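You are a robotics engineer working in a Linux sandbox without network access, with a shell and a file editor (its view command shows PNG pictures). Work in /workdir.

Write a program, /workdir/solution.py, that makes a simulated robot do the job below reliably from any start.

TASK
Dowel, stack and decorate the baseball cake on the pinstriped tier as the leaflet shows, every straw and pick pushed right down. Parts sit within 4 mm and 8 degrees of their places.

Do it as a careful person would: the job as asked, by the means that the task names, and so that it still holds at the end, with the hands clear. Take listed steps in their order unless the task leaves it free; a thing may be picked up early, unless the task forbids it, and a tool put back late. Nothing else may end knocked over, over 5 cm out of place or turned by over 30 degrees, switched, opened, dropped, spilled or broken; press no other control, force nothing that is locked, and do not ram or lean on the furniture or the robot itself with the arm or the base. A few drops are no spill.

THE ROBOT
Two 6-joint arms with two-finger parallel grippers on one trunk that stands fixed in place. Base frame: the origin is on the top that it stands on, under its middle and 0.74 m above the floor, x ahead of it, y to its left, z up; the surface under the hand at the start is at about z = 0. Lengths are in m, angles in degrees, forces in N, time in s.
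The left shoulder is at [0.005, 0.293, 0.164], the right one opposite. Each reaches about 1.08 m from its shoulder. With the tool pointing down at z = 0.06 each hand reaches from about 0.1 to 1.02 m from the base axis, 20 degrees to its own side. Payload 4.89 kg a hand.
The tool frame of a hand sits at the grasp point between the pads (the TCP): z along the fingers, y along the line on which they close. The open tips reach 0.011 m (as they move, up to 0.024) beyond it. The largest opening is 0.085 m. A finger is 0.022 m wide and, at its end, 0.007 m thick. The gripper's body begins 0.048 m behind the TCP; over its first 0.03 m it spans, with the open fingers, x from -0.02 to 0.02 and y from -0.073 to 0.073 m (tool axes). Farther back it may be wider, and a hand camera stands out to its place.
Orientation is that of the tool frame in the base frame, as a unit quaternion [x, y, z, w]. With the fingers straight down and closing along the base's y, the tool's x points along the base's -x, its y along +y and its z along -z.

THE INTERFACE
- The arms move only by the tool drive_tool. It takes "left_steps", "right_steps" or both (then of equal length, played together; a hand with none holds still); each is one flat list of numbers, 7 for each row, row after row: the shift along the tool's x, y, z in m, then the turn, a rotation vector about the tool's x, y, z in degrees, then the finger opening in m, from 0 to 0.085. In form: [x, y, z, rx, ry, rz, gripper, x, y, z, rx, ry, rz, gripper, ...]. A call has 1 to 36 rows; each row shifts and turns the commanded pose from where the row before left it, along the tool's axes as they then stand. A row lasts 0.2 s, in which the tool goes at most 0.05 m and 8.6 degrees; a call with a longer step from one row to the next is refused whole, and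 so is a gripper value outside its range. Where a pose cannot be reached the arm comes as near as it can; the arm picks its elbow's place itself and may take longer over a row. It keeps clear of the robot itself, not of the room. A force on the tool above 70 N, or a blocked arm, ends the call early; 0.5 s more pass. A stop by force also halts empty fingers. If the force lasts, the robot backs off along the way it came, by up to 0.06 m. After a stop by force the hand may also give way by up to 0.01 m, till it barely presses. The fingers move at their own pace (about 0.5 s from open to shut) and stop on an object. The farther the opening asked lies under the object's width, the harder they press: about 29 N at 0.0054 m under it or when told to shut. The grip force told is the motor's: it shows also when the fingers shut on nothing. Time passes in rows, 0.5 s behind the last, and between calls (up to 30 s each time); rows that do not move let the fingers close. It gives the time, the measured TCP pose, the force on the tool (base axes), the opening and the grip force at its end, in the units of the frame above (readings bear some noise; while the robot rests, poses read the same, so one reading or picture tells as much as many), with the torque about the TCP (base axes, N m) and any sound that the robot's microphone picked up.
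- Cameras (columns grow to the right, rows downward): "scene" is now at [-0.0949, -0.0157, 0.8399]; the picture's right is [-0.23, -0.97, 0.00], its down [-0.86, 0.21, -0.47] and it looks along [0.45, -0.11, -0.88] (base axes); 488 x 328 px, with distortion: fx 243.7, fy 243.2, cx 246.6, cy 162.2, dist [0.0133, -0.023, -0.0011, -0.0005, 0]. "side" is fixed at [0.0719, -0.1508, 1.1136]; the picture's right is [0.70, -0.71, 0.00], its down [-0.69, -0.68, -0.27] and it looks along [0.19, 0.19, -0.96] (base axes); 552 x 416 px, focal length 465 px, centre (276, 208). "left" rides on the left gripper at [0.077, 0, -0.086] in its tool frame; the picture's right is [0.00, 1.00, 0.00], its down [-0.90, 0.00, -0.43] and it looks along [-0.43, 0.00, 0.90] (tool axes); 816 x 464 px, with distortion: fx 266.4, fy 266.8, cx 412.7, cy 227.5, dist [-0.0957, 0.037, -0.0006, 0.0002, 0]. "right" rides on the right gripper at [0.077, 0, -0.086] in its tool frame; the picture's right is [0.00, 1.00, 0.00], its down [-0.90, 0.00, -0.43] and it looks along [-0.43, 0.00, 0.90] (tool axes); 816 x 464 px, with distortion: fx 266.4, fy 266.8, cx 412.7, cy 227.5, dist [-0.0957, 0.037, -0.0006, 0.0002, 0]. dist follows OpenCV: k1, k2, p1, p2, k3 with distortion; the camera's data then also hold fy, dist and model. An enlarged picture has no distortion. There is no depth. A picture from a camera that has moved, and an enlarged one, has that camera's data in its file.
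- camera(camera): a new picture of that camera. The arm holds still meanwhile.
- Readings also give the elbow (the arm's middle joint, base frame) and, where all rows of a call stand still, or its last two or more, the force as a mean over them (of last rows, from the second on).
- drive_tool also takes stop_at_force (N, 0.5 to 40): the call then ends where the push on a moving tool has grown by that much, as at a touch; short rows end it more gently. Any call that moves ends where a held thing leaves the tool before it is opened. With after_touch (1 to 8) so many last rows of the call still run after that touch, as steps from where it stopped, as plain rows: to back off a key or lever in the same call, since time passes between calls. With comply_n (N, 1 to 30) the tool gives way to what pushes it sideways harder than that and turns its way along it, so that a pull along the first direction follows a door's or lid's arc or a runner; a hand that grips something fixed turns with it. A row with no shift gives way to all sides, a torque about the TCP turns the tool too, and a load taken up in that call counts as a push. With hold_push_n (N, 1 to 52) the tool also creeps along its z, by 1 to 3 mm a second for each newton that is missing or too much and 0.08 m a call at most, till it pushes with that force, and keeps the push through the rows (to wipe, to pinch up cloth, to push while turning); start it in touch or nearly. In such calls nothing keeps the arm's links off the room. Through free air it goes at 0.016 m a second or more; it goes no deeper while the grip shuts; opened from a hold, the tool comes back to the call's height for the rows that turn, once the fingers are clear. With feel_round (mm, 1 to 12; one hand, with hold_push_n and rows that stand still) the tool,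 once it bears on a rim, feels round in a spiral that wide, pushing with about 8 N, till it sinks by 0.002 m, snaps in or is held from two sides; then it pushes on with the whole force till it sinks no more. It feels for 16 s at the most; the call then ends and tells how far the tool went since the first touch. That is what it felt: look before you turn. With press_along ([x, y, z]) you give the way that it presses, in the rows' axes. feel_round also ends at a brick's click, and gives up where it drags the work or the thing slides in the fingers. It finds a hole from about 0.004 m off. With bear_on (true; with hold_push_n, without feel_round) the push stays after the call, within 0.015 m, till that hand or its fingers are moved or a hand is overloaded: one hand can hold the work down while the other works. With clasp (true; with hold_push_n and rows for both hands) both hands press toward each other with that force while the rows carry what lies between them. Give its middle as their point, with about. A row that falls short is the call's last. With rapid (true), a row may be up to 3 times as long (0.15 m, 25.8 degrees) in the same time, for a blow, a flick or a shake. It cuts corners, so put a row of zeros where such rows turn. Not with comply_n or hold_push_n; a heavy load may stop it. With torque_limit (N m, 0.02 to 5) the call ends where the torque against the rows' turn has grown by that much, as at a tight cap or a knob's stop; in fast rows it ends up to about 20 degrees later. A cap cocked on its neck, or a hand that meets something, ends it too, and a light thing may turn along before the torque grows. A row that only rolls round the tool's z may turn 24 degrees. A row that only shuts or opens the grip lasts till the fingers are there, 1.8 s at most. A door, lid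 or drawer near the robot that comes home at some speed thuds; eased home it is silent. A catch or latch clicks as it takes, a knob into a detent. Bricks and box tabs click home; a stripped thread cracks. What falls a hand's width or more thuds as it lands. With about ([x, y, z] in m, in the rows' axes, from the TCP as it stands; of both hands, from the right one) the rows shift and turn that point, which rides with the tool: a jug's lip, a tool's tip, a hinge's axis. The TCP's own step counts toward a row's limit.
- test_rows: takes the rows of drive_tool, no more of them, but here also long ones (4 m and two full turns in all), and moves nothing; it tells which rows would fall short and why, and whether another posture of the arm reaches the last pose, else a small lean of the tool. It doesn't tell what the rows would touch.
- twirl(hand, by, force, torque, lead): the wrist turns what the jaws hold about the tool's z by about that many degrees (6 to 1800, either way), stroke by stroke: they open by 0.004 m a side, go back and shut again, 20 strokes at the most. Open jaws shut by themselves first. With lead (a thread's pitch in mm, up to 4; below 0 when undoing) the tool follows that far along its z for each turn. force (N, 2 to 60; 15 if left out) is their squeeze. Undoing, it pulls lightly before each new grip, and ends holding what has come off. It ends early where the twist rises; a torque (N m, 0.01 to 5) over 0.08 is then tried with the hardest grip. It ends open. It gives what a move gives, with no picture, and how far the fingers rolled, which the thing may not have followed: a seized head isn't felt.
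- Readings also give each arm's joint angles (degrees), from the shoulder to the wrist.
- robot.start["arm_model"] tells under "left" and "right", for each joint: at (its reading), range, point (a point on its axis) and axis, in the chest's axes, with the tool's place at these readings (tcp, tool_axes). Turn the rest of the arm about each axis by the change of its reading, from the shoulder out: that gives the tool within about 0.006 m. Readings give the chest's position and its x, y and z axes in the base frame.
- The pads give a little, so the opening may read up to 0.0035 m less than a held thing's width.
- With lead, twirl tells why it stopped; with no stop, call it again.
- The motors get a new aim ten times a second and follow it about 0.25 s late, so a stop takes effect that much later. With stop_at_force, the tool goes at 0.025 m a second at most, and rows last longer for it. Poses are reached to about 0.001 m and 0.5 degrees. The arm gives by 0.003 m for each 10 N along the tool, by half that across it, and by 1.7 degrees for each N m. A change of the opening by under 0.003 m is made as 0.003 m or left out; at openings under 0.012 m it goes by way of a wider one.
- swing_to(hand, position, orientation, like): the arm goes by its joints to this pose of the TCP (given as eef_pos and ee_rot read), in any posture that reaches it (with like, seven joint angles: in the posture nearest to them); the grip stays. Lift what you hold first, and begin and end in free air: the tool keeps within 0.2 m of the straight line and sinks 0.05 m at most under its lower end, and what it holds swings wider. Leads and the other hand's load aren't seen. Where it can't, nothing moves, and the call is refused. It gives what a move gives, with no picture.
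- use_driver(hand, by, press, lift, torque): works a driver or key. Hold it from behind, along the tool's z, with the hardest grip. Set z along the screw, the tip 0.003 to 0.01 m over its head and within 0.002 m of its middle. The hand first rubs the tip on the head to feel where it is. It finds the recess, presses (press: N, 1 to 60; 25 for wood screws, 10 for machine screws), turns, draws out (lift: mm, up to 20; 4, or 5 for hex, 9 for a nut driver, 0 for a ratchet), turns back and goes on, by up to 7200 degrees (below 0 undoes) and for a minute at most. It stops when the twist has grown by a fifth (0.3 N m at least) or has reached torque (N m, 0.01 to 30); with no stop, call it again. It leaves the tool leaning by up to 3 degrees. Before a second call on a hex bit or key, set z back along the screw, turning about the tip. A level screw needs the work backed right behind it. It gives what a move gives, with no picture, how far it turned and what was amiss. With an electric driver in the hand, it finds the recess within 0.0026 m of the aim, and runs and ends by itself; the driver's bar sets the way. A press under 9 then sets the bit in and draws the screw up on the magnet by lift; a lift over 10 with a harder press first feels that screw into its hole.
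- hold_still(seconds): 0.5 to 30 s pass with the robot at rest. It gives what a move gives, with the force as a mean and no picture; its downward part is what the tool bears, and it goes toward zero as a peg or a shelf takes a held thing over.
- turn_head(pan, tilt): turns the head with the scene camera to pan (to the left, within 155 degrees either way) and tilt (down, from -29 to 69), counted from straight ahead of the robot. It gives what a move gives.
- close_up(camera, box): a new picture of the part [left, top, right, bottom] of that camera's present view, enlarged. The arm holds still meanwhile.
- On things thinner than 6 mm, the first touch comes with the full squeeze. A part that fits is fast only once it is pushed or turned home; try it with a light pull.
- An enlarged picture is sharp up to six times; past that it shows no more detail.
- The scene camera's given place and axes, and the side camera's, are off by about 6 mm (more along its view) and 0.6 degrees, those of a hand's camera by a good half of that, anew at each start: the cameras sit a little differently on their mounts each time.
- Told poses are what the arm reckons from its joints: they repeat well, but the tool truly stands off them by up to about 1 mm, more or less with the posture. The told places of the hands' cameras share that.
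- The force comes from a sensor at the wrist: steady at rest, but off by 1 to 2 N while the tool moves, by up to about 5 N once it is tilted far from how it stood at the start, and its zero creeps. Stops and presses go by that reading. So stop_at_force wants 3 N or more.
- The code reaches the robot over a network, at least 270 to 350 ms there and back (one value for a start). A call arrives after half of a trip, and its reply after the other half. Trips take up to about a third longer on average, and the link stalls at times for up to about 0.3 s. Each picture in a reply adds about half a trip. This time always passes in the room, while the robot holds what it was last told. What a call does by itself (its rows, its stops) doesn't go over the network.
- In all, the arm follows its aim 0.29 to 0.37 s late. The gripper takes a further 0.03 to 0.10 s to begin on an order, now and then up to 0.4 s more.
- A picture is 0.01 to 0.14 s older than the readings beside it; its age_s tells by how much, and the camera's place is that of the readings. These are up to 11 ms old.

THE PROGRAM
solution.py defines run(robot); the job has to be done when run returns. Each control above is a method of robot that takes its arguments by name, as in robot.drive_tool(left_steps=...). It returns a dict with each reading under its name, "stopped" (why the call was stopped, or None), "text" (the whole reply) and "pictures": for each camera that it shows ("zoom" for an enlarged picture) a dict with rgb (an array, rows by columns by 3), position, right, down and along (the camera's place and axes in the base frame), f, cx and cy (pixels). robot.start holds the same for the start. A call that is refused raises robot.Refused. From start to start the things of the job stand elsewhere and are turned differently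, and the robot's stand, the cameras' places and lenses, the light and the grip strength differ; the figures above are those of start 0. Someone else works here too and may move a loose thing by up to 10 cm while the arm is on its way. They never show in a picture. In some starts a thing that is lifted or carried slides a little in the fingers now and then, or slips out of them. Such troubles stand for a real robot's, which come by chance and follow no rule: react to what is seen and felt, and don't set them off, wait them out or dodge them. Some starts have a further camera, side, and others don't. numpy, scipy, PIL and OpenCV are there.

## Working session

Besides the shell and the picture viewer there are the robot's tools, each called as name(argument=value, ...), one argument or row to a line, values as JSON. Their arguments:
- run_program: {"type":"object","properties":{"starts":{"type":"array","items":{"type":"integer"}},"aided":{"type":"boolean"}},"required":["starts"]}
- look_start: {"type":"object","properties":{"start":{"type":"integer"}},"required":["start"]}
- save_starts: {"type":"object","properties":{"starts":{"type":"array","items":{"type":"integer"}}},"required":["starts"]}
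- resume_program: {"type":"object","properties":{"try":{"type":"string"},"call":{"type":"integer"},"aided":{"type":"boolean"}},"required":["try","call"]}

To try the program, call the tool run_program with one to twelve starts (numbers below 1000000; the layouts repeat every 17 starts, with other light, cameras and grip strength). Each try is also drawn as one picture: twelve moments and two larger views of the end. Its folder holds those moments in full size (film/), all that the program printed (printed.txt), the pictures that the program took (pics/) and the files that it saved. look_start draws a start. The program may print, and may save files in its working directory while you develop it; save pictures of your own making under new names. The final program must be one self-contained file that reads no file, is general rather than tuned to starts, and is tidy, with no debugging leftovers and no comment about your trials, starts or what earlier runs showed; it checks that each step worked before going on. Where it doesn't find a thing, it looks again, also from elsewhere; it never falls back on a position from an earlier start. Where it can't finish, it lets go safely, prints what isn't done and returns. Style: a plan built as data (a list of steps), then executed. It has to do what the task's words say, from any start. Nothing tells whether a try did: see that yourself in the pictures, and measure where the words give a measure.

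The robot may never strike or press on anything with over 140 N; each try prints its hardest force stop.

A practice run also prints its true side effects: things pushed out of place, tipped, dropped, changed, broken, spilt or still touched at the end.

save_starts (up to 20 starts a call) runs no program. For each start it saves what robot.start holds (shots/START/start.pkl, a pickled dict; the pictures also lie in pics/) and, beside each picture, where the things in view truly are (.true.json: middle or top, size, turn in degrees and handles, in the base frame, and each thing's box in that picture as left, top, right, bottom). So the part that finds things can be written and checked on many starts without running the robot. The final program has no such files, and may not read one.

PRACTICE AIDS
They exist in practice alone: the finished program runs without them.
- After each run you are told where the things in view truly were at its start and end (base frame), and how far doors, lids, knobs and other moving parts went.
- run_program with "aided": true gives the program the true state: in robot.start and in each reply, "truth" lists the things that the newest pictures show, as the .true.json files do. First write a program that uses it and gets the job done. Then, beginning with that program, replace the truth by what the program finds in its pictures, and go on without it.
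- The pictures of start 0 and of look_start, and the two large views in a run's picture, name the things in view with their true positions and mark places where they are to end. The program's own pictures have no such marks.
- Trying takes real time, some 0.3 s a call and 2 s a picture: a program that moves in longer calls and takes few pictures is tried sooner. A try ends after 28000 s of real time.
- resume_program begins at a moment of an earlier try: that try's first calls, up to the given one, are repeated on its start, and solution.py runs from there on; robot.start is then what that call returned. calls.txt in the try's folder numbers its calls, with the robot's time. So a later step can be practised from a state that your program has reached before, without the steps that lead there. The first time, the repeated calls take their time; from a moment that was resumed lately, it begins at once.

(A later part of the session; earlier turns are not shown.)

```bash
cd /workdir; wc -l src/*.py; cat mk.sh; cat src/p2_kit.py; cat src/p3_motion.py
```

```text
    26 src/dev.py
   318 src/p1_arm.py
   105 src/p2_kit.py
   367 src/p3_motion.py
   137 src/p4_view.py
   438 src/p5_find.py
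   225 src/p6_survey.py
   268 src/p7_sticks.py
   332 src/p8_grass.py
   147 src/p9_ball.py
    77 src/p9m_room.py
   104 src/p9z_plan.py
    16 src/truths.py
  2560 total
#!/bin/sh
cd /workdir; cat src/p[0-9]*.py src/dev.py "$@" > solution.py


# ---------------------------------------------------------------- the kit

BASE_TOP, GRASS_TOP, BALL_TOP, RACK_TOP = 0.107, 0.062, 0.078, 0.04
TOPS = {'base': BASE_TOP, 'grass': GRASS_TOP, 'ball': BALL_TOP, 'rack': RACK_TOP}
BALL_RADIUS, BALL_MIDDLE, GRASS_RADIUS = 0.046, 0.032, 0.058
RACK_SIZE = (0.189, 0.094)
ROD_HOLE, WIDE_HOLE, NARROW_HOLE, CHAMFER = 0.0068, 0.0063, 0.0033, 0.001


def ring(radius, angles):
    return [radius * toward(angle) for angle in angles]


# Holes in a tier's own frame, whose x points to the front of the cake.
STRAW_HOLES = ring(0.0431, (135, -135, 45, -45))
CANDLE_HOLES = ring(0.086, (0, 32, -32, 64, -64))
PENNANT_HOLES = ring(0.086, (-128, 128))
GRASS_HOLES = ring(0.031, (180, 60, -60))
SLOTS = [np.array([along, across, 0.0]) for across in (0.023, -0.023)
         for along in (-0.069, -0.023, 0.023, 0.069)]


@dataclass
class Stick:
    """A kind of upright part; heights count from its lower end."""
    length: float
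    width: float        # between the pads
    pinches: tuple      # how far under its width the fingers are told to close, in turn, till they hold it
    stem: float         # radius of the lower end
    racked: float       # height of the lower end in the rack
    sink: float         # how deep it goes into its hole
    grip: float         # height of the TCP on it
    coloured: list      # points that show its colour
    flat: int = 0       # 0: round; else the angle after which it looks the same again
    lean: float = 0.0   # how far its own weight tips its top over, in the play of a hole


def upright(low, high):
    return [(0, 0, z) for z in np.linspace(low, high, 6)]


# The first touch on a thing can come with the full squeeze, so on soft ones it has to be a light one.
FIRM, GENTLE = (0.005,), (0.0008, 0.0012, 0.0012, 0.0016, 0.0022, 0.003)
FLAG_CLOTH = [(x, 0, 0.122 + z * (0.055 - x)) for x in (0.01, 0.02, 0.03, 0.04) for z in (0.0, 0.15)]
PENNANT = Stick(0.135, 0.006, GENTLE, 0.003, 0.004, 0.022, 0.133, FLAG_CLOTH, 360, lean=0.005)
STICKS = {
    'long straw': Stick(0.0945, 0.012, FIRM, 0.006, 0.02, 0.095, 0.0985, upright(0.05, 0.092)),
    'short straw': Stick(0.058, 0.012, FIRM, 0.006, 0.02, 0.058, 0.062, upright(0.036, 0.056)),
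    'rod': Stick(0.187, 0.012, FIRM, 0.006, 0.005, 0.095, 0.18, upright(0.11, 0.183)),
    'candle': Stick(0.086, 0.013, FIRM, 0.003, 0.02, 0.022, 0.082, upright(0.05, 0.08)),
    'red pennant': PENNANT,
    'yellow pennant': PENNANT,
    'star': Stick(0.082, 0.008, GENTLE, 0.003, 0.02, 0.022, 0.076,
                  [(x, 0, 0.062) for x in (-0.012, -0.006, 0, 0.006, 0.012)], 180),
}
RACKS = (['long straw'] * 4 + ['short straw'] * 3 + ['rod'],
         ['candle'] * 5 + ['red pennant', 'yellow pennant', 'star'])

# Rounded upright cylinders (x, y, radius, foot, top, rounding) that cover each thing.
FLAG = [(0.012, 0, 0.008, 0.11, 0.137, 0), (0.028, 0, 0.008, 0.118, 0.137, 0),
        (0.046, 0, 0.009, 0.125, 0.137, 0)]
SHAPES = {
    'base': [(0, 0, 0.101, 0, BASE_TOP, 0), (0, 0, 0.123, 0, 0.01, 0)],
    'grass': [(0, 0, GRASS_RADIUS, 0, GRASS_TOP, 0), (0, 0, 0.067, 0, 0.008, 0)],
    'ball': [(0, 0, 0.047, -0.015, 0.079, 0.047)],
    'rack': [(slot[0], slot[1], 0.032, 0, RACK_TOP, 0) for slot in SLOTS],
    **{kind: [(0, 0, stick.width / 2, 0, stick.length, 0)] for kind, stick in STICKS.items()},
}
SHAPES['red pennant'] += FLAG
SHAPES['yellow pennant'] += FLAG
SHAPES['star'] += [(side * 0.013, 0, 0.008, 0.043, 0.072, 0) for side in (1, -1)]


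@dataclass(eq=False)
class Thing:
    kind: str
    foot: np.ndarray
    yaw: float = 0.0
    on: 'Thing' = None          # the rack or tier that carries it

    @property
    def placed(self):
        return self.on is not None and self.on.kind != 'rack'

    def point(self, local, z=0.0):
        return self.foot + turn('z', self.yaw) @ np.asarray(local, float) + z * UP

    @property
    def top(self):
        return self.point((0, 0, TOPS[self.kind] if self.kind in TOPS else STICKS[self.kind].length))

    def posts(self):
        return [post(self.point((x, y, 0)), radius, self.foot[2] + top, self.foot[2] + foot, rounding)
                for x, y, radius, foot, top, rounding in SHAPES[self.kind]]

    def as_load(self, position, axes):
        """Balls that cover the thing, in the frame of a tool that holds it at this pose."""
        balls = []
        for x, y, radius, foot, top, _ in self.posts():
            half = min(radius, (top - foot) / 2)
            for z in np.linspace(foot + half, top - half, int((top - foot) / max(radius, 0.012)) + 1):
                balls.append((*(axes.T @ (np.array([x, y, z]) - position)), radius))
        return np.array(balls)


# ---------------------------------------------------------------- moving

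def eased(effort):
    """Where the rows end along a path, given the rows that it needs up to each of its points."""
    count = int(np.ceil(effort[-1])) + 2
    rise = np.arange(1, count + 1)
    speed = np.minimum(np.minimum(rise, rise[::-1]), 3)
    return np.interp(np.cumsum(speed) / speed.sum() * effort[-1], effort,
                     np.linspace(0, 1, len(effort)))


def rotation_between(a, b):
    """The turn from axes a to axes b, as a rotation vector in a's axes (degrees)."""
    return Rotation.from_matrix(np.swapaxes(a, -1, -2) @ b).as_rotvec(degrees=True)


class Hand:
    """One arm with its gripper and camera."""

    def __init__(self, rig, name):
        self.rig, self.name, self.arm = rig, name, Arm(name)
        self.opening = float(np.clip(self.width, 0, 0.085))
        self.held = self.load = self.hold = None
        self.mount = np.zeros(6)
        self.grey = None

    def _read(self, key):
        return np.array(self.rig.state[f'{self.name}_{key}'], float)

    position = property(lambda self: self._read('eef_pos'))
    axes = property(lambda self: Rotation.from_quat(self._read('ee_rot')).as_matrix())
    joints = property(lambda self: np.delete(self._read('joint angles'), 2))
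    force = property(lambda self: self._read('wrist_force'))
    width = property(lambda self: float(self._read('grip_width')))
    squeeze = property(lambda self: float(self._read('grasp_force')))
    gripping = property(lambda self: self.squeeze > 1.3 and self.width > 0.0025)
    partner = property(lambda self: next(h for h in self.rig.hands if h is not self))
    held_foot = property(lambda self: self.position + self.axes @ self.hold)

    def take(self, thing):
        """Notes that the thing now rides with this hand."""
        self.held, self.load = thing, thing.as_load(self.position, self.axes)
        self.note_foot(thing.foot)

    def note_foot(self, foot):
        self.hold = self.axes.T @ (foot - self.position)

    def release(self, opening):
        self.held = self.load = None
        self.grip(opening)

    def obstacle(self, joints=None):
        """The arm as balls, for the other arm to avoid."""
        centres, radii, _ = self.arm.body(self.joints if joints is None else joints,
                                          self.opening, self.load)
        return centres.reshape(-1, 3), np.tile(radii, len(centres))

    def space(self, ignore=(), partner=True):
        posts = [p for thing in self.rig.things if thing not in (*ignore, self.held) for p in thing.posts()]
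        return Space(self.arm, self.rig.room, posts + [self.partner.arm.column()],
                     self.partner.obstacle() if partner else None)

    def between(self, position, axes, shares):
        """Rows (position, axes, opening) at these shares of the straight way to a pose."""
        origin, first = self.position, self.axes
        twist = rotation_between(first, axes)
        return [(origin + share * (position - origin),
                 first @ Rotation.from_rotvec(share * twist, degrees=True).as_matrix(), self.opening)
                for share in shares]

    def along(self, path, pace=1.0):
        """Rows that follow a list of postures."""
        rows = []
        for a, b in zip(path, path[1:]):
            dense = np.linspace(a, b, 120)
            positions, axes = self.arm.poses(dense)
            steps = np.maximum.reduce([
                np.linalg.norm(np.diff(positions, axis=0), axis=1) / 0.045,
                np.linalg.norm(rotation_between(axes[:-1], axes[1:]), axis=1) / 8,
                np.full(119, abs(b - a).max() / 119 / 9 + 1e-9)])
            shares = eased(np.r_[0, np.cumsum(steps)] / pace)
            rows += [(*pose, self.opening) for pose in zip(*self.arm.poses(a + np.outer(shares, b - a)))]
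        return rows

    def follow(self, rows, settle=2, **options):
        """Drives through the rows; gives why it stopped early, or None."""
        return self.rig.drive({self: rows + rows[-1:] * settle}, **options)

    def line(self, position, axes=None, step=0.03, **options):
        axes = self.axes if axes is None else axes
        effort = max(np.linalg.norm(position - self.position) / step,
                     np.linalg.norm(rotation_between(self.axes, axes)) / 6, 1e-6)
        return self.follow(self.between(position, axes, eased(np.array([0, effort]))), **options)

    def check(self, stopped):
        """Raises if the held thing is gone, or if more than its sliding has stopped the move."""
        if self.held and not self.gripping:
            raise Trouble(f'the {self.held.kind} has slipped out')
        if stopped and 'left the tool' not in stopped:
            raise Trouble(stopped)

    def go(self, position, axes=None, step=0.03, **options):
        """Goes along a straight line through free air."""
        for _ in range(4):
            stopped = self.line(position, axes, step, **options)
            self.check(stopped)
            if not stopped:
                return

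    def rise(self, height, step=0.03):
        self.go(self.position + height * UP, step=step)

    def feel(self, position, axes=None, step=0.001, force=3):
        """Goes toward a place till it is there or touches something; tells whether it touched."""
        for _ in range(4):
            stopped = self.line(position, axes, step, stop_at_force=force)
            if not stopped or 'left the tool' not in stopped:
                break
            self.check(stopped)
        return bool(stopped)

    def way_to(self, joints, ignore=(), partner=True):
        return self.space(ignore, partner).route(self.joints, joints, self.opening, self.load)

    def travel(self, joints, ignore=(), pace=1.0, shoo=True):
        """Goes to a posture by a free way; with `shoo` the other arm makes way if it has to."""
        for _ in range(4):
            path, slack = self.way_to(joints, ignore)
            if shoo and slack < -0.003:
                alone, better = self.way_to(joints, ignore, partner=False)
                if better > slack + 0.002:
                    self.partner.make_way(densely(alone)[::-3])
                    path, slack = self.way_to(joints, ignore)
            if path is None:
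                raise Trouble(f'no free way for the {self.name} arm')
            self.check(self.follow(self.along(path, pace)))
            if np.linalg.norm(self.arm.poses(joints)[0][0] - self.position) < 0.004:
                return
        raise Trouble(f'the {self.name} arm falls short of its goal')

    def grip(self, opening):
        self.opening = float(opening)
        return self.follow([(self.position, self.axes, self.opening)], settle=1)

    def rest_postures(self):
        grid = itertools.product(range(-60, 101, 16), (-50, -35, -20, -5, 10), (30, 55, 80, 105, 125))
        joints = np.array([(q1, q2, q3, q2 + q3, 90, np.clip(self.joints[5], -90, 90))
                           for q1, q2, q3 in grid], float)
        positions = self.arm.poses(joints)[0]
        reach = np.linalg.norm((positions * self.arm.mirror - Arm.SHOULDER)[:, :2], axis=1)
        ahead = Arm.UPPER * np.sin(np.radians(joints[:, 1])) + Arm.FORE * np.sin(np.radians(joints[:, 3]))
        return joints[(positions[:, 2] > 0.38) & (reach > 0.2) & (ahead > 0.04)]

    def make_way(self, postures):
        """Moves clear of these postures of the other arm, if it is in their way."""
        self.keep_clear(*self.partner.obstacle(postures))

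    def keep_clear(self, *needed):
        """Goes to a rest posture away from these balls (centres, radii), if the arm is near them."""
        def room_left(joints):
            centres, radii, _ = self.arm.body(joints, self.opening)
            return np.array([gap_between(c, radii, *needed).min() for c in centres])

        now = room_left(self.joints)[0]
        if now > 0.06:
            return
        space, rests = self.space(), self.rest_postures()
        floor = np.minimum(space.gaps(self.joints, self.opening)[0], 0.015) - 0.001
        rests = rests[(space.gaps(rests, self.opening) >= floor).all(1)]
        rests = rests[space.shoulder_gap(self.joints[0], rests[:, 0]) >= min(floor[HOUSING], 0.005)]
        room = room_left(rests)
        merit = np.minimum(room, 0.06) * 10 + np.minimum(room, 0.15) - abs(rests - self.joints).max(1) * 5e-4
        for index in [i for i in np.argsort(-merit) if room[i] > now + 0.005][:8]:
            path, _ = self.way_to(rests[index])
            if path is not None:
                self.check(self.follow(self.along(path)))
                return


class Rig:
    """The robot, its newest readings, and what it knows of the bench."""

    def __init__(self, robot):
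        self.robot, self.state = robot, dict(robot.start)
        self.room, self.things = Room(), []
        self.wide_views, self.mistaken, self.barred_ways = [], [], []
        self.tightness = 0
        self.lenses = robot.start['pictures']
        self.left, self.right = self.hands = Hand(self, 'left'), Hand(self, 'right')

    def call(self, control, **arguments):
        try:
            reply = getattr(self.robot, control)(**arguments)
        except self.robot.Refused as refusal:
            raise Trouble(f'{control} refused: {refusal}') from refusal
        self.state.update(reply)
        return reply

    def drive(self, moves, **options):
        """Plays rows of poses for one hand or both; gives why it stopped early, or None."""
        count, steps = max(map(len, moves.values())), {}
        for hand, rows in moves.items():
            position, axes, steps[hand] = hand.position, hand.axes, []
            for goal, goal_axes, opening in rows + rows[-1:] * (count - len(rows)):
                steps[hand].append([*(axes.T @ (goal - position)),
                                    *rotation_between(axes, goal_axes), opening])
                position, axes = goal, goal_axes
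        for first in range(0, count, 36):
            chunk = {f'{hand.name}_steps': np.round(rows[first:first + 36], 6).ravel().tolist()
                     for hand, rows in steps.items()}
            stopped = self.call('drive_tool', **chunk, **options)['stopped']
            if stopped:
                return stopped
        return None

    def all(self, kind, placed=None):
        return [t for t in self.things if t.kind == kind and placed in (None, t.placed)]

    def riders(self, thing):
        """Everything that the thing carries."""
        return [r for t in self.things if t.on is thing for r in (t, *self.riders(t))]

    def shift(self, thing, seen):
        """Notes that the thing, with all that it carries, stands as seen."""
        old, twist = thing.foot, seen.yaw - thing.yaw
        for moved in (thing, *self.riders(thing)):
            moved.foot = seen.foot + turn('z', twist) @ (moved.foot - old)
            moved.yaw += twist

    def the(self, kind):
        found = self.all(kind)
        if not found:
            raise Trouble(f'the {kind} has not been found')
        return found[0]


# ---------------------------------------------------------------- choosing how to stand

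ROUND_YAWS = np.arange(0.0, 360.0, 10.0)
TILTS = (0, -8, 8, -16, 16, -24, 24, -32, 32)


@dataclass
class Visit:
    """An upright stroke of the tool, with what the camera has to see from its top."""
    spot: np.ndarray            # TCP at the lower end
    rise: float
    opening: float
    sights: list                # points that must be in view from the top
    ignore: list = field(default_factory=list)
    onto: Thing = None          # the finger tips may come right down to this thing
    aside: float = 0.0          # the TCP stands this far from the spot toward the camera's side
    back: float = 0.0           # and this far back along the fingers
    unseen: list = ()           # further things that do not count as hiding the sights

    def tcp(self, axes):
        return self.spot + self.aside * unit(axes[..., 0] * [1, 1, 0]) - self.back * axes[..., 2]

    def postures(self, arm, axes):
        """Joint angles by orientation and level."""
        levels = self.tcp(axes)[:, None] + np.outer(np.linspace(0, self.rise, 3), UP)
        return arm.solve(levels.reshape(-1, 3), np.repeat(axes, 3, axis=0)).reshape(len(axes), 3, 6)

    def costs(self, hand, axes, partner=True):
        """For each orientation: 0 with room to spare, rising as it gets tight; inf if blocked."""
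        joints = self.postures(hand.arm, axes)
        space = hand.space(self.ignore, partner)
        shoulder = space.shoulder_gap(hand.joints[0], joints[:, 0, 0])
        if self.onto:
            space = hand.space([*self.ignore, self.onto], partner)
            space.posts += [(x, y, r, foot, top - 0.016, 0) for x, y, r, foot, top, _ in self.onto.posts()]
        gap = space.gaps(joints.reshape(-1, 6), self.opening).reshape(len(axes), 3, -1).min(1)
        gap[:, HOUSING] = np.minimum(gap[:, HOUSING], shoulder)
        cost = ((np.maximum(0.015 - gap, 0) / 0.005) ** 2).sum(1)
        cost += np.maximum(30 - joints[:, :, 2].min(1), 0) / 10
        cost += np.maximum(abs(joints[:, :, 5]).max(1) - 155, 0) / 10
        cost[(gap < LEAST_GAP + 0.0005).any(1)] = np.inf
        space = hand.space([*self.ignore, *self.unseen], partner)
        for index in np.flatnonzero(np.isfinite(cost)):
            camera = self.tcp(axes[index]) + self.rise * UP + axes[index] @ CAMERA
            if not in_sight(space, joints[index, -1], camera, self.sights):
                cost[index] += 8
        return np.where(np.isfinite(cost), cost, np.inf)


def in_sight(space, joints, camera, targets):
    """Whether neither a thing nor an arm stands between the camera and the targets."""
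    if not len(targets):
        return True
    rays = np.concatenate([np.linspace(camera, target, 24)[2:-2] for target in targets])
    centres, radii, groups = space.arm.body(joints, 0.0)
    arms = [(centres[0, groups <= UPPER_ARM], radii[groups <= UPPER_ARM])]
    arms += [space.other] if space.other is not None else []
    return (gap_to_posts(rays, space.posts).min() > 0.004
            and all(gap_between(rays, 0.0, *balls).min() > 0.005 for balls in arms))


@dataclass
class Job:
    """Taking a thing and setting it down, with the ways to hold the tool that suit it."""
    pick: Visit
    place: Visit
    yaws: tuple = tuple(ROUND_YAWS)     # of the tool when it takes the thing
    turns: list = None                  # from there to setting it down; None for any
    tilts: tuple = TILTS
    tilt_axis: str = 'y'
    yaw_costs: tuple = 0.0

    def axes(self, yaws, tilt):
        return np.array([fingers_down(yaw) for yaw in yaws]) @ turn(self.tilt_axis, tilt)


@dataclass
class Stance:
    """How one hand does a job."""
    job: Job
    hand: Hand
    cost: float
    pick_axes: np.ndarray
    place_axes: np.ndarray

    picking = property(lambda self: self.job.pick.postures(self.hand.arm, self.pick_axes[None])[0])
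    placing = property(lambda self: self.job.place.postures(self.hand.arm, self.place_axes[None])[0])


def best_stance(hand, job, partner):
    """The hand's cheapest stance for the job, or None."""
    best = None
    for tilt in job.tilts:
        if best and best.cost <= abs(tilt) / 12:
            break
        pick_axes = job.axes(job.yaws, tilt)
        pick_cost = job.pick.costs(hand, pick_axes, partner) + job.yaw_costs
        if not np.isfinite(pick_cost).any():
            continue
        place_axes = job.axes(ROUND_YAWS if job.turns is None else np.add.outer(job.turns, job.yaws).ravel(), tilt)
        cost = pick_cost[:, None] + job.place.costs(hand, place_axes, partner) + abs(tilt) / 12
        if job.turns is not None:
            cost[np.tile(np.eye(len(job.yaws)) == 0, len(job.turns))] = np.inf
        rolls = [np.nan_to_num(visit.postures(hand.arm, axes)[:, 0, 5])
                 for visit, axes in ((job.pick, pick_axes), (job.place, place_axes))]
        cost += (abs(rolls[0] - hand.joints[5])[:, None] + abs(rolls[0][:, None] - rolls[1])) / 400
        i, j = np.unravel_index(np.argmin(cost), cost.shape)
        if np.isfinite(cost[i, j]) and (best is None or cost[i, j] < best.cost):
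            best = Stance(job, hand, cost[i, j], pick_axes[i], place_axes[j])
    return best


def least_cost(rig, job):
    stances = filter(None, (best_stance(hand, job, partner=False) for hand in rig.hands))
    return min((stance.cost for stance in stances), default=np.inf)


def choose_stance(rig, job):
    """Chooses the hand and its stance, and has the other arm make way for it."""
    stances = filter(None, (best_stance(hand, job, partner=False) for hand in rig.hands))
    for stance in sorted(stances, key=lambda s: s.cost + 3 * s.hand.arm.distance(job.pick.spot)):
        hand, picking, placing = stance.hand, stance.picking, stance.placing
        hand.partner.make_way(np.concatenate([picking, placing, np.linspace(picking[-1], placing[-1], 8),
                                              np.linspace(hand.joints, picking[-1], 6)]))
        stance = best_stance(hand, job, partner=True)
        if stance and hand.way_to(stance.picking[-1], partner=False)[0] is not None:
            note('stance', hand.name, round(stance.cost, 1), round(np.degrees(np.arccos(min(1, -stance.pick_axes[2, 2])))))  # dev
            return stance
    raise OutOfReach('no arm can get there')
```

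```bash
cd /workdir; cat src/p7_sticks.py
```

```text
# ---------------------------------------------------------------- straws, rod and picks

STICK_OPENING, HOVER = 0.03, 0.014
FLAG_PLAY = np.array([0, 4, -4, 8, -8])       # how far a flag may stand askew between the pads
SCAN = (0, -0.004, 0.004, -0.008, 0.008)
DITHER = [np.zeros(3)] * 2 + ring(0.0014, (0, 180, 90, 270)) + ring(0.0028, range(0, 360, 60))


@dataclass
class Seat:
    """Where a kind of stick belongs: a hole of a tier, and the stick's turn against the tier."""
    kind: str
    tier: str
    hole: np.ndarray
    turn: float = 0.0

    def mouth(self, rig):
        return rig.the(self.tier).point(self.hole, TOPS[self.tier])

    def yaw(self, rig):
        return rig.the(self.tier).yaw + self.turn

    def occupant(self, rig):
        return next((stick for stick in rig.all(self.kind, placed=True)
                     if apart(stick.foot, self.mouth(rig)) < 0.008), None)

    def fill(self, rig, stick):
        stick.foot = self.mouth(rig) - STICKS[self.kind].sink * UP
        stick.on, stick.yaw = rig.the(self.tier), self.yaw(rig)


def stick_job(rig, seat, stick):
    kind, mouth = STICKS[stick.kind], seat.mouth(rig)
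    pick = Visit(stick.foot + kind.grip * UP, max(RACK_TOP - kind.racked + 0.015, 0.045), STICK_OPENING,
                 [stick.top - 0.003 * UP], [stick])
    depth = min(kind.sink, kind.grip - finger_reach(0) - 0.002)
    place = Visit(mouth + (kind.grip - depth) * UP, depth + HOVER, kind.width + 0.012,
                  [mouth + 0.003 * UP], [stick], rig.the(seat.tier))
    if not kind.flat:
        return Job(pick, place)
    turns = seat.yaw(rig) - stick.yaw + np.arange(0, 360, kind.flat)
    if stick.kind == 'star':
        return Job(pick, place, stick.yaw + np.array([0, 180]), turns)
    return Job(pick, place, stick.yaw + 180 + FLAG_PLAY, turns, yaw_costs=abs(FLAG_PLAY) / 2)


def spare_sticks(rig, kind):
    """Those still in their rack, first the ones that are most in the right arm's way."""
    return sorted(rig.all(kind, placed=False), key=lambda stick: rig.right.arm.distance(stick.foot))


def rehearse_stick(rig, seat):
    if seat.occupant(rig):
        return 0.0
    for stick in spare_sticks(rig, seat.kind):
        cost = least_cost(rig, stick_job(rig, seat, stick))
        if np.isfinite(cost):
            seat.fill(rig, stick)
            return cost
    return np.inf


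def plan_stick(rig, seat):
    trouble = Trouble(f'no {seat.kind} is left')
    for stick in spare_sticks(rig, seat.kind):
        try:
            return stick, choose_stance(rig, stick_job(rig, seat, stick))
        except Trouble as error:
            trouble = error
    raise trouble


def pinch_stick(hand, kind):
    """Shuts the fingers on a stick, no harder than it takes to hold it."""
    for number, pinch in enumerate(kind.pinches):
        if number:
            hand.grip(kind.width + 0.009)
        hand.grip(kind.width - pinch)
        note('grip', pinch, hand.width, hand.squeeze)  # dev
        if hand.squeeze > (2.5 if number else 4):
            return


def take_stick(stance, stick):
    """Draws the stick out of its rack."""
    hand, kind = stance.hand, STICKS[stick.kind]
    hand.opening = STICK_OPENING
    hand.travel(stance.picking[-1])
    view = close_up(hand, [stick.top, stick.top - 0.03 * UP], 0.035)
    seen, score = fit_stick(view, stick)
    keepv(view, 'pre_' + stick.kind, stick=stick.foot, yaw=stick.yaw, kind=stick.kind)  # dev
    note('pre', stick.kind, round(score, 2), round(likeness([view], seen), 2), ((seen.foot - stick.foot)[:2] * 1000).round(1))  # dev
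    if score < 0.2 or likeness([view], seen) < 0.3:
        raise Trouble(f'the {stick.kind} is not where it was')
    spot, above = seen.foot + kind.grip * UP, hand.position[2]
    hand.go(at_height(spot, above - 0.008), stance.pick_axes)
    touched = hand.feel(spot, stance.pick_axes, step=0.005, force=5)
    if not touched:
        pinch_stick(hand, kind)
    if touched or not hand.gripping or abs(hand.width - kind.width) > 0.004:
        hand.release(STICK_OPENING)
        hand.go(at_height(hand.position, above))
        raise Trouble(f'the fingers have missed the {stick.kind}')
    hand.take(stick)
    hand.rise(stance.job.pick.rise, step=0.015)


def move_tip(hand, axes, place, **options):
    """Takes the held stick's end to a place, or till it touches something."""
    return hand.feel(place - axes @ hand.hold, axes, **options)


def back_out(hand, mouth):
    """Lifts the held stick's end off the top that it has met; if that came early, it hangs lower."""
    if hand.held_foot[2] > mouth[2] + 0.001:
        note('hangs lower', hand.held_foot[2] - mouth[2], hand.force)  # dev
        hand.note_foot(at_height(hand.held_foot, mouth[2] - 0.001))
    hand.rise(mouth[2] + 0.005 - hand.held_foot[2], step=0.004)


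def hover(hand, axes, mouth, offset):
    """Takes the held stick's end to a place just above the hole; a touch counts if it comes twice."""
    for _ in range(3):
        if not all(move_tip(hand, axes, mouth + offset, step=step) for step in (0.002, 0.001)):
            return
        back_out(hand, mouth)


def look_at_tip(hand, mouth):
    view = close_up(hand, [hand.held_foot + 0.025 * UP, mouth], 0.018)
    keepv(view, 'aim_' + hand.held.kind, tip=hand.held_foot, hole=mouth, kind=hand.held.kind)  # dev
    return view


def find_hole(hand, mouth):
    return fit_hole(look_at_tip(hand, mouth), mouth, hand.held_foot, STICKS[hand.held.kind].stem)


def find_tip(hand, axes, mouth):
    """Notes where the held stick's end is, by holding its edge in front of the dark hole."""
    stem, ray = STICKS[hand.held.kind].stem, mouth - hand.position - axes @ CAMERA
    away = unit(at_height(ray, 0))
    for offset in SCAN:
        hover(hand, axes, mouth, offset * away + min(stem * -ray[2] / (ray @ away), HOVER) * UP)
        seen = fit_tip(look_at_tip(hand, mouth), at_height(mouth, hand.held_foot[2]), stem, hand.position)
        if seen is not None:
            hand.note_foot(seen)
            return


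def enter_hole(hand, axes, mouth):
    """Feels whether the held stick's end goes into a hole here."""
    hover(hand, axes, mouth, 0.0025 * UP)
    for force in (3, 5):
        move_tip(hand, axes, mouth - 0.008 * UP, step=0.0007, force=force)
        note('entry', force, ((hand.held_foot - mouth) * 1000).round(1))  # dev
        if hand.held_foot[2] < mouth[2] - 0.0052:
            return True
    return False


def push_home(hand, axes, mouth, sink):
    """Pushes the held stick down till it bottoms, or as far as the fingers can follow; gives the depth."""
    level, limit = mouth - axes @ hand.hold, STICKS[hand.held.kind].grip - finger_reach(0) - 0.002
    hand.feel(level - (limit if limit < sink else sink - 0.009) * UP, axes, step=0.003, force=4)
    for force in (4, 5.5):
        if limit > sink or level[2] - hand.position[2] < limit - 0.002:
            hand.feel(level - min(sink + 0.008, limit) * UP, axes, force=force)
        note('home', round((level[2] - hand.position[2]) * 1000, 1), bool(hand.rig.state['stopped']))  # dev
        if level[2] - hand.position[2] > min(sink, limit) - 0.007:
            break
    return level[2] - hand.position[2]


def sink_stick(hand, axes, mouth, sink):
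    """Works the held stick into a hole that is `sink` deep; a straw is later pressed the rest of the way."""
    enough = min(sink - 0.007, 0.025 if 'straw' in hand.held.kind else sink)
    for offset in DITHER:
        find_tip(hand, axes, mouth)
        if enter_hole(hand, axes, mouth + offset):
            depth = push_home(hand, axes, mouth + offset, sink)
            if depth > enough:
                return
            if depth < 0.015:
                hand.note_foot(at_height(hand.held_foot, mouth[2] - 0.002))
        back_out(hand, mouth)
    raise Trouble(f'the {hand.held.kind} does not go into its hole')


def return_stick(stance):
    """Stands the held stick in its rack again."""
    hand, stick, place = stance.hand, stance.hand.held, stance.job.place
    if apart(hand.position, place.spot) < 0.01:
        hand.go(at_height(hand.position, place.spot[2] + place.rise), step=0.008)
    hand.travel(stance.picking[-1])
    slot = at_height(stick.foot, RACK_TOP)
    seen = find_hole(hand, slot)
    sink_stick(hand, stance.pick_axes, slot if seen is None else seen, RACK_TOP - stick.foot[2])
    hand.release(STICK_OPENING)
    hand.rise(stance.job.pick.rise)


def insert_stick(stance, mouth):
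    """Sets the held stick into a hole and lets go; gives where the hole was seen."""
    hand, kind = stance.hand, STICKS[stance.hand.held.kind]
    hand.travel(stance.placing[-1])
    mouth = find_hole(hand, mouth)
    if mouth is None:
        raise Trouble('the hole is not where it was')
    sink_stick(hand, stance.place_axes, mouth, kind.sink)
    hand.release(kind.width + 0.012)
    return mouth


def press_straw(hand, straw):
    """Presses a straw flush with the shut finger tips."""
    above = hand.position
    hand.grip(0.004)
    flush = straw.top + finger_reach(0) * UP
    hand.feel(flush + 0.024 * UP, step=0.004)
    hand.feel(flush + 0.0005 * UP, force=5)
    hand.go(above)


def check_stick(hand, stick):
    """Makes sure by a close picture that the stick stands in its hole, and a straw flush."""
    for _ in range(3):
        view = close_up(hand, [stick.top, stick.top - 0.02 * UP], 0.03)
        keepv(view, 'after_' + stick.kind, stick=stick.foot, yaw=stick.yaw, kind=stick.kind)  # dev
        if 'straw' in stick.kind:
            pride = straw_pride(view, stick)
            note('pride', pride)  # dev
            if pride is None:
                break
            if pride < 0.0025:
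                return
            press_straw(hand, stick)
        else:
            seen, score = fit_stick(view, stick)
            note('stands', round(score, 2), round(likeness([view], seen), 2), ((seen.foot - stick.foot)[:2] * 1000).round(1))  # dev
            if score > 0.18 and likeness([view], seen) > 0.2:
                return
            break
    raise Trouble(f'the {stick.kind} is not seen to be home')


def set_stick(rig, seat):
    stick = seat.occupant(rig)
    if stick:
        hand = go_and_look(rig.hands, stick.top, 0.15, tilts=(20, 30, 10), ignore=rig.things)
        check_stick(hand, stick)
        return
    stick, stance = plan_stick(rig, seat)
    hand = stance.hand
    try:
        take_stick(stance, stick)
        mouth = insert_stick(stance, seat.mouth(rig))
    except Trouble:
        if hand.held and hand.gripping:
            return_stick(stance)
        raise
    seat.fill(rig, stick)
    stick.foot = at_height(mouth, stick.foot[2])
    hand.rise(0.04)
    check_stick(hand, stick)
    note('true', brief(sorted(tr(rig, stick.kind.split()[-1]), key=lambda t: apart(t['centre'], mouth))[:1]), mouth)  # dev
```

```bash
cd /workdir; cat src/p9_ball.py src/p9m_room.py src/p9z_plan.py src/dev.py
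```

```text
# ---------------------------------------------------------------- the ball

BALL_OPENING, BALL_PINCH, BALL_SQUEEZE = 0.085, 0.0765, 9.0
BALL_GRIP, BALL_LOOK = 0.024, 0.07      # from the ball's middle back to the TCP


def ball_job(rig):
    ball, grass, rod = rig.the('ball'), rig.the('grass'), rig.the('rod')
    pick = Visit(ball.foot + BALL_MIDDLE * UP, CARRY_HEIGHT, BALL_OPENING, [ball.top], [ball], back=BALL_GRIP)
    place = Visit(at_height(rod.foot, grass.top[2] + BALL_MIDDLE), CARRY_HEIGHT - grass.top[2], BALL_OPENING,
                  [], [ball], back=BALL_GRIP)
    return Job(pick, place, turns=[rig.the('base').yaw - ball.yaw], tilts=(0, 6, -6, 11, -11), tilt_axis='x')


def rehearse_ball(rig):
    ball, grass = rig.the('ball'), rig.the('grass')
    cost = 0.0 if ball.placed else least_cost(rig, ball_job(rig))
    ball.foot, ball.yaw, ball.on = grass.top, rig.the('base').yaw, grass
    return cost


def behind(top, axes, distance):
    """The TCP's place at this distance from the middle of a ball with this top."""
    return top + (BALL_MIDDLE - BALL_TOP) * UP - distance * axes[:, 2]


def sight_rod(stance):
    """Where the rod's top is, as seen from the pose from which the hand will also see the ball's top."""
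    hand, axes, rod = stance.hand, stance.place_axes, stance.hand.rig.the('rod')
    hand.travel(stance.placing[-1])
    try:
        hand.go(behind(rod.top, axes, BALL_LOOK), axes, step=0.005, stop_at_force=5)
        view = close_up(hand, [rod.top, rod.top - 0.03 * UP], 0.025)
    finally:
        hand.rise(0.04)
    seen, score = fit_stick(view, rod)
    keepv(view, 'rod_top')  # dev
    note('rod', round(score, 2), ((seen.foot - rod.foot) * 1000).round(1))  # dev
    if score < 0.2:
        raise Trouble('the rod is not where it was')
    return seen.top


def sight_ball(hand, ball):
    view = close_up(hand, ball.top, 0.03)
    keepv(view, 'pre_ball')  # dev
    seen = fit_tier(view, ball, 0.006)
    if seen is None:
        raise Trouble('the ball is not where it was')
    note('ball', ((seen.foot - ball.foot) * 1000).round(1))  # dev
    ball.foot = seen.foot


def pinch_ball(hand, axes, ball):
    """Centres the ball between the fingers, works them well down its sides and shuts them gently."""
    hand.feel(behind(ball.top, axes, BALL_GRIP - 0.006), axes)
    hand.go(hand.position - 0.001 * axes[:, 2])
    hand.grip(BALL_PINCH + 0.0025)
    hand.grip(BALL_OPENING)
    across = at_height(axes[:, 1], 0)
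    ball.foot = ball.foot + across * ((hand.position - ball.foot - BALL_MIDDLE * UP) @ axes[:, 1]) / (across @ across)
    hand.feel(behind(ball.top, axes, BALL_GRIP - 0.01), axes, force=9)
    hand.grip(BALL_PINCH)
    note('pinch', (axes.T @ (hand.position - ball.foot - BALL_MIDDLE * UP) * 1000).round(1), hand.width, hand.squeeze)  # dev
    if hand.squeeze < BALL_SQUEEZE:
        hand.grip(BALL_PINCH - 0.003)
        note('pinch', hand.width, hand.squeeze)  # dev
    if not hand.gripping:
        raise Trouble('the fingers have missed the ball')


def take_ball(stance):
    """Takes the ball, which is wider than the fingers open, above its widest part and lifts it straight up."""
    hand, axes, ball = stance.hand, stance.pick_axes, stance.hand.rig.the('ball')
    hand.travel(stance.picking[1])
    try:
        sight_ball(hand, ball)
        hand.go(behind(ball.top, axes, BALL_LOOK), axes, step=0.005, stop_at_force=4)
        sight_ball(hand, ball)
        hand.go(behind(ball.top, axes, BALL_GRIP + 0.012), axes, step=0.003, stop_at_force=4)
        pinch_ball(hand, axes, ball)
        hand.take(ball)
        hand.rise(0.03, step=0.004)
        hand.rise(CARRY_HEIGHT - 0.03, step=0.012)
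    except Trouble:
        if not (hand.held and hand.gripping):
            hand.release(BALL_OPENING)
            hand.go(at_height(hand.position, max(hand.position[2], 0.16)))
        raise


def thread_ball(hand, axes, rod_top, seat):
    """Lowers the held ball over the rod till it sits at the height `seat`."""
    for offset in ROD_DITHER:
        level = rod_top + offset - axes @ hand.hold
        touched = (hand.feel(level + 0.008 * UP, axes, step=0.003)
                   or hand.feel(level - 0.008 * UP, axes, step=0.0008))
        note('thread', touched, ((hand.position - level) * 1000).round(1), hand.squeeze)  # dev
        if not touched:
            hand.feel(level + (seat - rod_top[2] - 0.004) * UP, axes, force=4)
            note('seat', hand.held_foot, hand.squeeze, hand.force)  # dev
            if hand.held_foot[2] < seat + 0.012:
                return
        hand.go(level + 0.014 * UP, step=0.004)
    raise Trouble('the ball does not find the rod')


def leave_ball(hand):
    hand.release(BALL_OPENING)
    hand.go(hand.position - 0.07 * hand.axes[:, 2], step=0.012)


def return_ball(stance):
    """Sets the held ball down where it stood."""
    hand, spot = stance.hand, stance.job.pick.tcp(stance.pick_axes)
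    if apart(hand.position, spot) > 0.015:
        hand.go(at_height(hand.position, spot[2] + CARRY_HEIGHT), step=0.008)
        hand.travel(stance.picking[-1], pace=0.4)
    hand.go(at_height(hand.position, spot[2] + 0.015), step=0.012)
    hand.feel(at_height(hand.position, spot[2] - 0.005))
    leave_ball(hand)


def stack_ball(rig):
    ball, grass, base = rig.the('ball'), rig.the('grass'), rig.the('base')
    if not ball.placed:
        examine(rig.hands, ball)
        stance = choose_stance(rig, ball_job(rig))
        hand = stance.hand
        hand.opening = BALL_OPENING
        rod_top = sight_rod(stance)
        try:
            take_ball(stance)
            hand.travel(stance.placing[-1], pace=0.4)
            thread_ball(hand, stance.place_axes, rod_top, grass.top[2])
        except Trouble:
            if hand.held and hand.gripping:
                return_ball(stance)
            raise
        ball.foot, ball.yaw, ball.on = at_height(hand.held_foot, grass.top[2]), base.yaw, grass
        leave_ball(hand)
    examine(rig.hands, ball)
    note('stacked', (ball.foot - base.foot)[:2] * 1000, wrap(ball.yaw - base.yaw), brief(tr(rig, 'baseball', 'pinstr')))  # dev
    if apart(ball.foot, base.foot) > 0.006 or abs(wrap(ball.yaw - base.yaw)) > 7:
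        raise Trouble('the ball does not sit right')


# ---------------------------------------------------------------- making room

BOARD_RADIUS, PUSH_RADIUS, PUSH_HEIGHT, PUSH_OPENING = 0.123, 0.131, 0.0275, 0.03
TOO_TIGHT = 16


def rehearse(rig, steps, spot):
    """The costs of as many of the steps in a row as the arms could do with the cake at this spot."""
    base, saved = rig.the('base'), [replace(thing) for thing in rig.things]
    rig.shift(base, replace(base, foot=spot))
    costs = list(itertools.takewhile(lambda cost: cost < TOO_TIGHT,
                                     (step.rehearse(rig, *step.arguments) for step in steps)))
    for thing, was in zip(rig.things, saved):
        vars(thing).update(vars(was))
    return costs


def way_is_free(rig, spot):
    """Whether the cake's board can slide straight to this spot."""
    base, room = rig.the('base'), rig.room
    posts = [p for thing in rig.things if thing not in (base, *rig.riders(base)) for p in thing.posts()]
    way = np.linspace(base.foot, spot, 12) + 0.005 * UP
    gaps = np.minimum.reduce([gap_to_posts(way, posts + MAST + [hand.arm.column() for hand in rig.hands]),
                              room.leaflet_foot - way[:, 0], way[:, 1] - room.right_wall,
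                              room.neighbour - way[:, 1]]) - BOARD_RADIUS
    return gaps.min() > min(0.008, gaps[0] - 0.001)


def push_job(rig, spot):
    """The fingers stand behind the board, leaning away from the cake."""
    base = rig.the('base')
    behind_board = -(PUSH_RADIUS + 0.014) * unit(spot - base.foot)
    return Job(Visit(base.foot + behind_board + 0.042 * UP, 0.16, PUSH_OPENING, []),
               Visit(spot + behind_board + 0.042 * UP, 0.16, PUSH_OPENING, [], [base, *rig.riders(base)]),
               [heading(behind_board)], [0], tilts=(-6,))


def slide_cake(rig, spot):
    base = rig.the('base')
    way, stance = unit(spot - base.foot), choose_stance(rig, push_job(rig, spot))
    hand, axes, start = stance.hand, stance.pick_axes, stance.job.pick.spot
    hand.opening = PUSH_OPENING
    hand.travel(stance.picking[-1])
    try:
        hand.go(start, axes, step=0.008, stop_at_force=6)
        hand.go(at_height(start, PUSH_HEIGHT), axes, step=0.002, stop_at_force=4)
        if hand.position[2] > PUSH_HEIGHT + 0.003:
            raise Trouble('the fingers do not get down beside the board')
        hand.go(at_height(spot - PUSH_RADIUS * way, PUSH_HEIGHT), axes, step=0.003, stop_at_force=30)
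    except Trouble:
        rig.barred_ways.append(way)
        raise
    finally:
        pushed = max((hand.position - base.foot) @ way + PUSH_RADIUS, 0)
        note('pushed', pushed, hand.force, hand.position)  # dev
        rig.shift(base, replace(base, foot=base.foot + pushed * way))
        hand.go(hand.position - 0.014 * way * (pushed > 0) + 0.005 * UP, step=0.005)
        hand.rise(stance.job.place.rise)
    examine(rig.hands, base)


def make_room(rig, steps):
    """If the cake stands too near a shoulder for the next step, slides it to where most steps can be done."""
    foot = rig.the('base').foot
    if rehearse(rig, steps[:1], foot):
        return
    ticks = np.arange(-0.165, 0.17, 0.015)
    shifts = [np.array([x, y, 0]) for x in ticks for y in ticks if 0.02 < np.hypot(x, y) < 0.17]
    spots = [foot + shift for shift in shifts if all(unit(shift) @ way < 0.995 for way in rig.barred_ways)]
    merits = [(sum(TOO_TIGHT + 4 - cost for cost in rehearse(rig, steps, spot)) - 200 * apart(spot, foot), spot)
              for spot in spots if way_is_free(rig, spot) and least_cost(rig, push_job(rig, spot)) < TOO_TIGHT]
    merit, spot = max(merits, key=lambda pair: pair[0], default=(-np.inf, foot))
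    note('room', len(merits), merit, spot - foot)  # dev
    if merit > -200 * apart(spot, foot):
        slide_cake(rig, spot)


# ---------------------------------------------------------------- the plan

@dataclass
class Step:
    name: str
    perform: callable
    rehearse: callable = None
    arguments: tuple = ()
    concerns: tuple = ()        # what is looked at anew before another attempt
    attempts: int = 4
    vital: bool = True          # whether the later steps build on it


def stick_steps(kind, tier, holes, turn=0.0):
    return [Step(f'{kind} {number}' if len(holes) > 1 else kind, set_stick, rehearse_stick,
                 (Seat(kind, tier, hole, turn),), (kind, 'base', tier), vital=kind in RACKS[0])
            for number, hole in enumerate(holes, 1)]


PLAN = [
    Step('finding the parts', find_things, attempts=2),
    Step('checking the cameras', check_cameras),
    Step('measuring the parts', measure_things),
    *stick_steps('long straw', 'base', STRAW_HOLES),
    *stick_steps('rod', 'base', [np.zeros(3)]),
    Step('grass tier', stack_grass, rehearse_grass, concerns=('base', 'grass'), attempts=8),
    *stick_steps('short straw', 'grass', GRASS_HOLES),
    Step('ball', stack_ball, rehearse_ball, concerns=('base', 'ball'), attempts=8),
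    *stick_steps('candle', 'base', CANDLE_HOLES),
    *stick_steps('red pennant', 'base', PENNANT_HOLES[:1], -90),
    *stick_steps('yellow pennant', 'base', PENNANT_HOLES[1:], 90),
    *stick_steps('star', 'ball', [np.zeros(3)], 90),
]


def let_go(rig):
    """Sets down whatever a hand still holds, on what lies under it."""
    for hand in rig.hands:
        if hand.held and hand.gripping:
            hand.feel(at_height(hand.position, 0.03), step=0.002)
        if hand.held:
            hand.release(min(hand.width + 0.02, 0.085))
            hand.rise(0.05)


def review(rig, kinds):
    """Looks anew at these tiers, and at the racks of these sticks."""
    for kind in dict.fromkeys(kinds):
        things = rig.all(kind) if kind in TOPS else [stick.on for stick in rig.all(kind, placed=False)]
        for thing in things[:1]:
            try:
                examine(rig.hands, thing)
            except Trouble as trouble:
                print(trouble)


def clear_hands(rig):
    """Lets go, and takes any hand that is near the cake up and away."""
    let_go(rig)
    for hand, base in itertools.product(rig.hands, rig.all('base')):
        hand.keep_clear(base.foot + np.outer((0.05, 0.15, 0.25), UP), np.full(3, 0.14))


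def achieve(rig, steps):
    """Tries the first of the steps till it has worked; tells whether it has."""
    step = steps[0]
    for attempt in range(step.attempts):
        note('==', step.name)  # dev
        try:
            let_go(rig)
            if attempt:
                review(rig, step.concerns)
            if step.rehearse:
                make_room(rig, steps)
            step.perform(rig, *step.arguments)
            save_world(rig, 'w_' + step.name.replace(' ', '_'))  # dev
            return True
        except Trouble as trouble:
            print(f'{step.name}: {trouble}')
            note('TROUBLE', trouble)  # dev
    return False


def run(robot):
    rig = Rig(robot)
    DEV['rig'] = rig  # dev
    left_to_do = list(PLAN)
    left_to_do = DEV.get('resume', lambda rig, steps: steps)(rig, left_to_do)  # dev
    left_out = []
    while left_to_do:
        if achieve(rig, left_to_do):
            left_to_do.pop(0)
        elif left_to_do[0].vital:
            break
        else:
            left_out.append(left_to_do.pop(0))
    try:
        clear_hands(rig)
    except Trouble as trouble:
        print(f'clearing the hands: {trouble}')
    undone = [step.name for step in left_out + left_to_do]
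    print('not done: ' + ', '.join(undone) if undone else 'done')


import pickle, time
np.set_printoptions(precision=4, suppress=True, linewidth=170, legacy='1.25')
DEV = dict(n=0, rig=None, log=None)
def note(*a):
    if DEV['log'] is None: DEV['log'] = open('log.txt', 'w')
    print('%4.0f' % (DEV['rig'].state['time_s'] if DEV['rig'] else 0), *a, file=DEV['log'], flush=True)
def tr(rig, *names):
    t = rig.state.get('truth') or []
    t = t['things'] if isinstance(t, dict) else t
    return [x for x in t if any(n in x['name'] for n in names)]
def brief(ts): return ' '.join('%s%s y%s t%s z%s' % (t['name'][:4], t['centre'], t['yaw'], t['tilt'], t['foot_top_z']) for t in ts)
def keepv(view, name, **more):
    d = {k: x for k, x in view.__dict__.items() if k not in ('tones', '_logs')}; d['rgb'] = cv2.imencode('.png', view.rgb[:, :, ::-1])[1]
    DEV['n'] += 1
    pickle.dump(dict(view=d, truth=DEV['rig'] and DEV['rig'].state.get('truth'), **more), open('%03d_%s.pkl' % (DEV['n'], name.replace(' ', '_')), 'wb'))
def save_world(rig, name):
    ts = rig.things
    pickle.dump(dict(things=[(t.kind, t.foot, t.yaw, ts.index(t.on) if t.on else None) for t in ts], room=astuple(rig.room), lenses={k: dict(p, rgb=np.array(p['rgb'].shape)) for k, p in rig.lenses.items() if k in ('left', 'right')},
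                     hands=[(h.mount, h.grey, h.opening) for h in rig.hands], time=rig.state['time_s']), open(name + '.world', 'wb'))
def load_world(rig, w):
    rig.things = [Thing(k, np.array(f), y) for k, f, y, _ in w['things']]
    for t, x in zip(rig.things, w['things']): t.on = None if x[3] is None else rig.things[x[3]]
    rig.room = Room(*(np.delete(w['room'], 1) if len(w['room']) == 5 else w['room'])); rig.lenses = {k: dict(p, rgb=np.zeros(p['rgb'], np.uint8) if p['rgb'].ndim == 1 else p['rgb']) for k, p in w['lenses'].items()}
    for h, x in zip(rig.hands, w['hands']): h.mount, h.grey, h.opening = x
```

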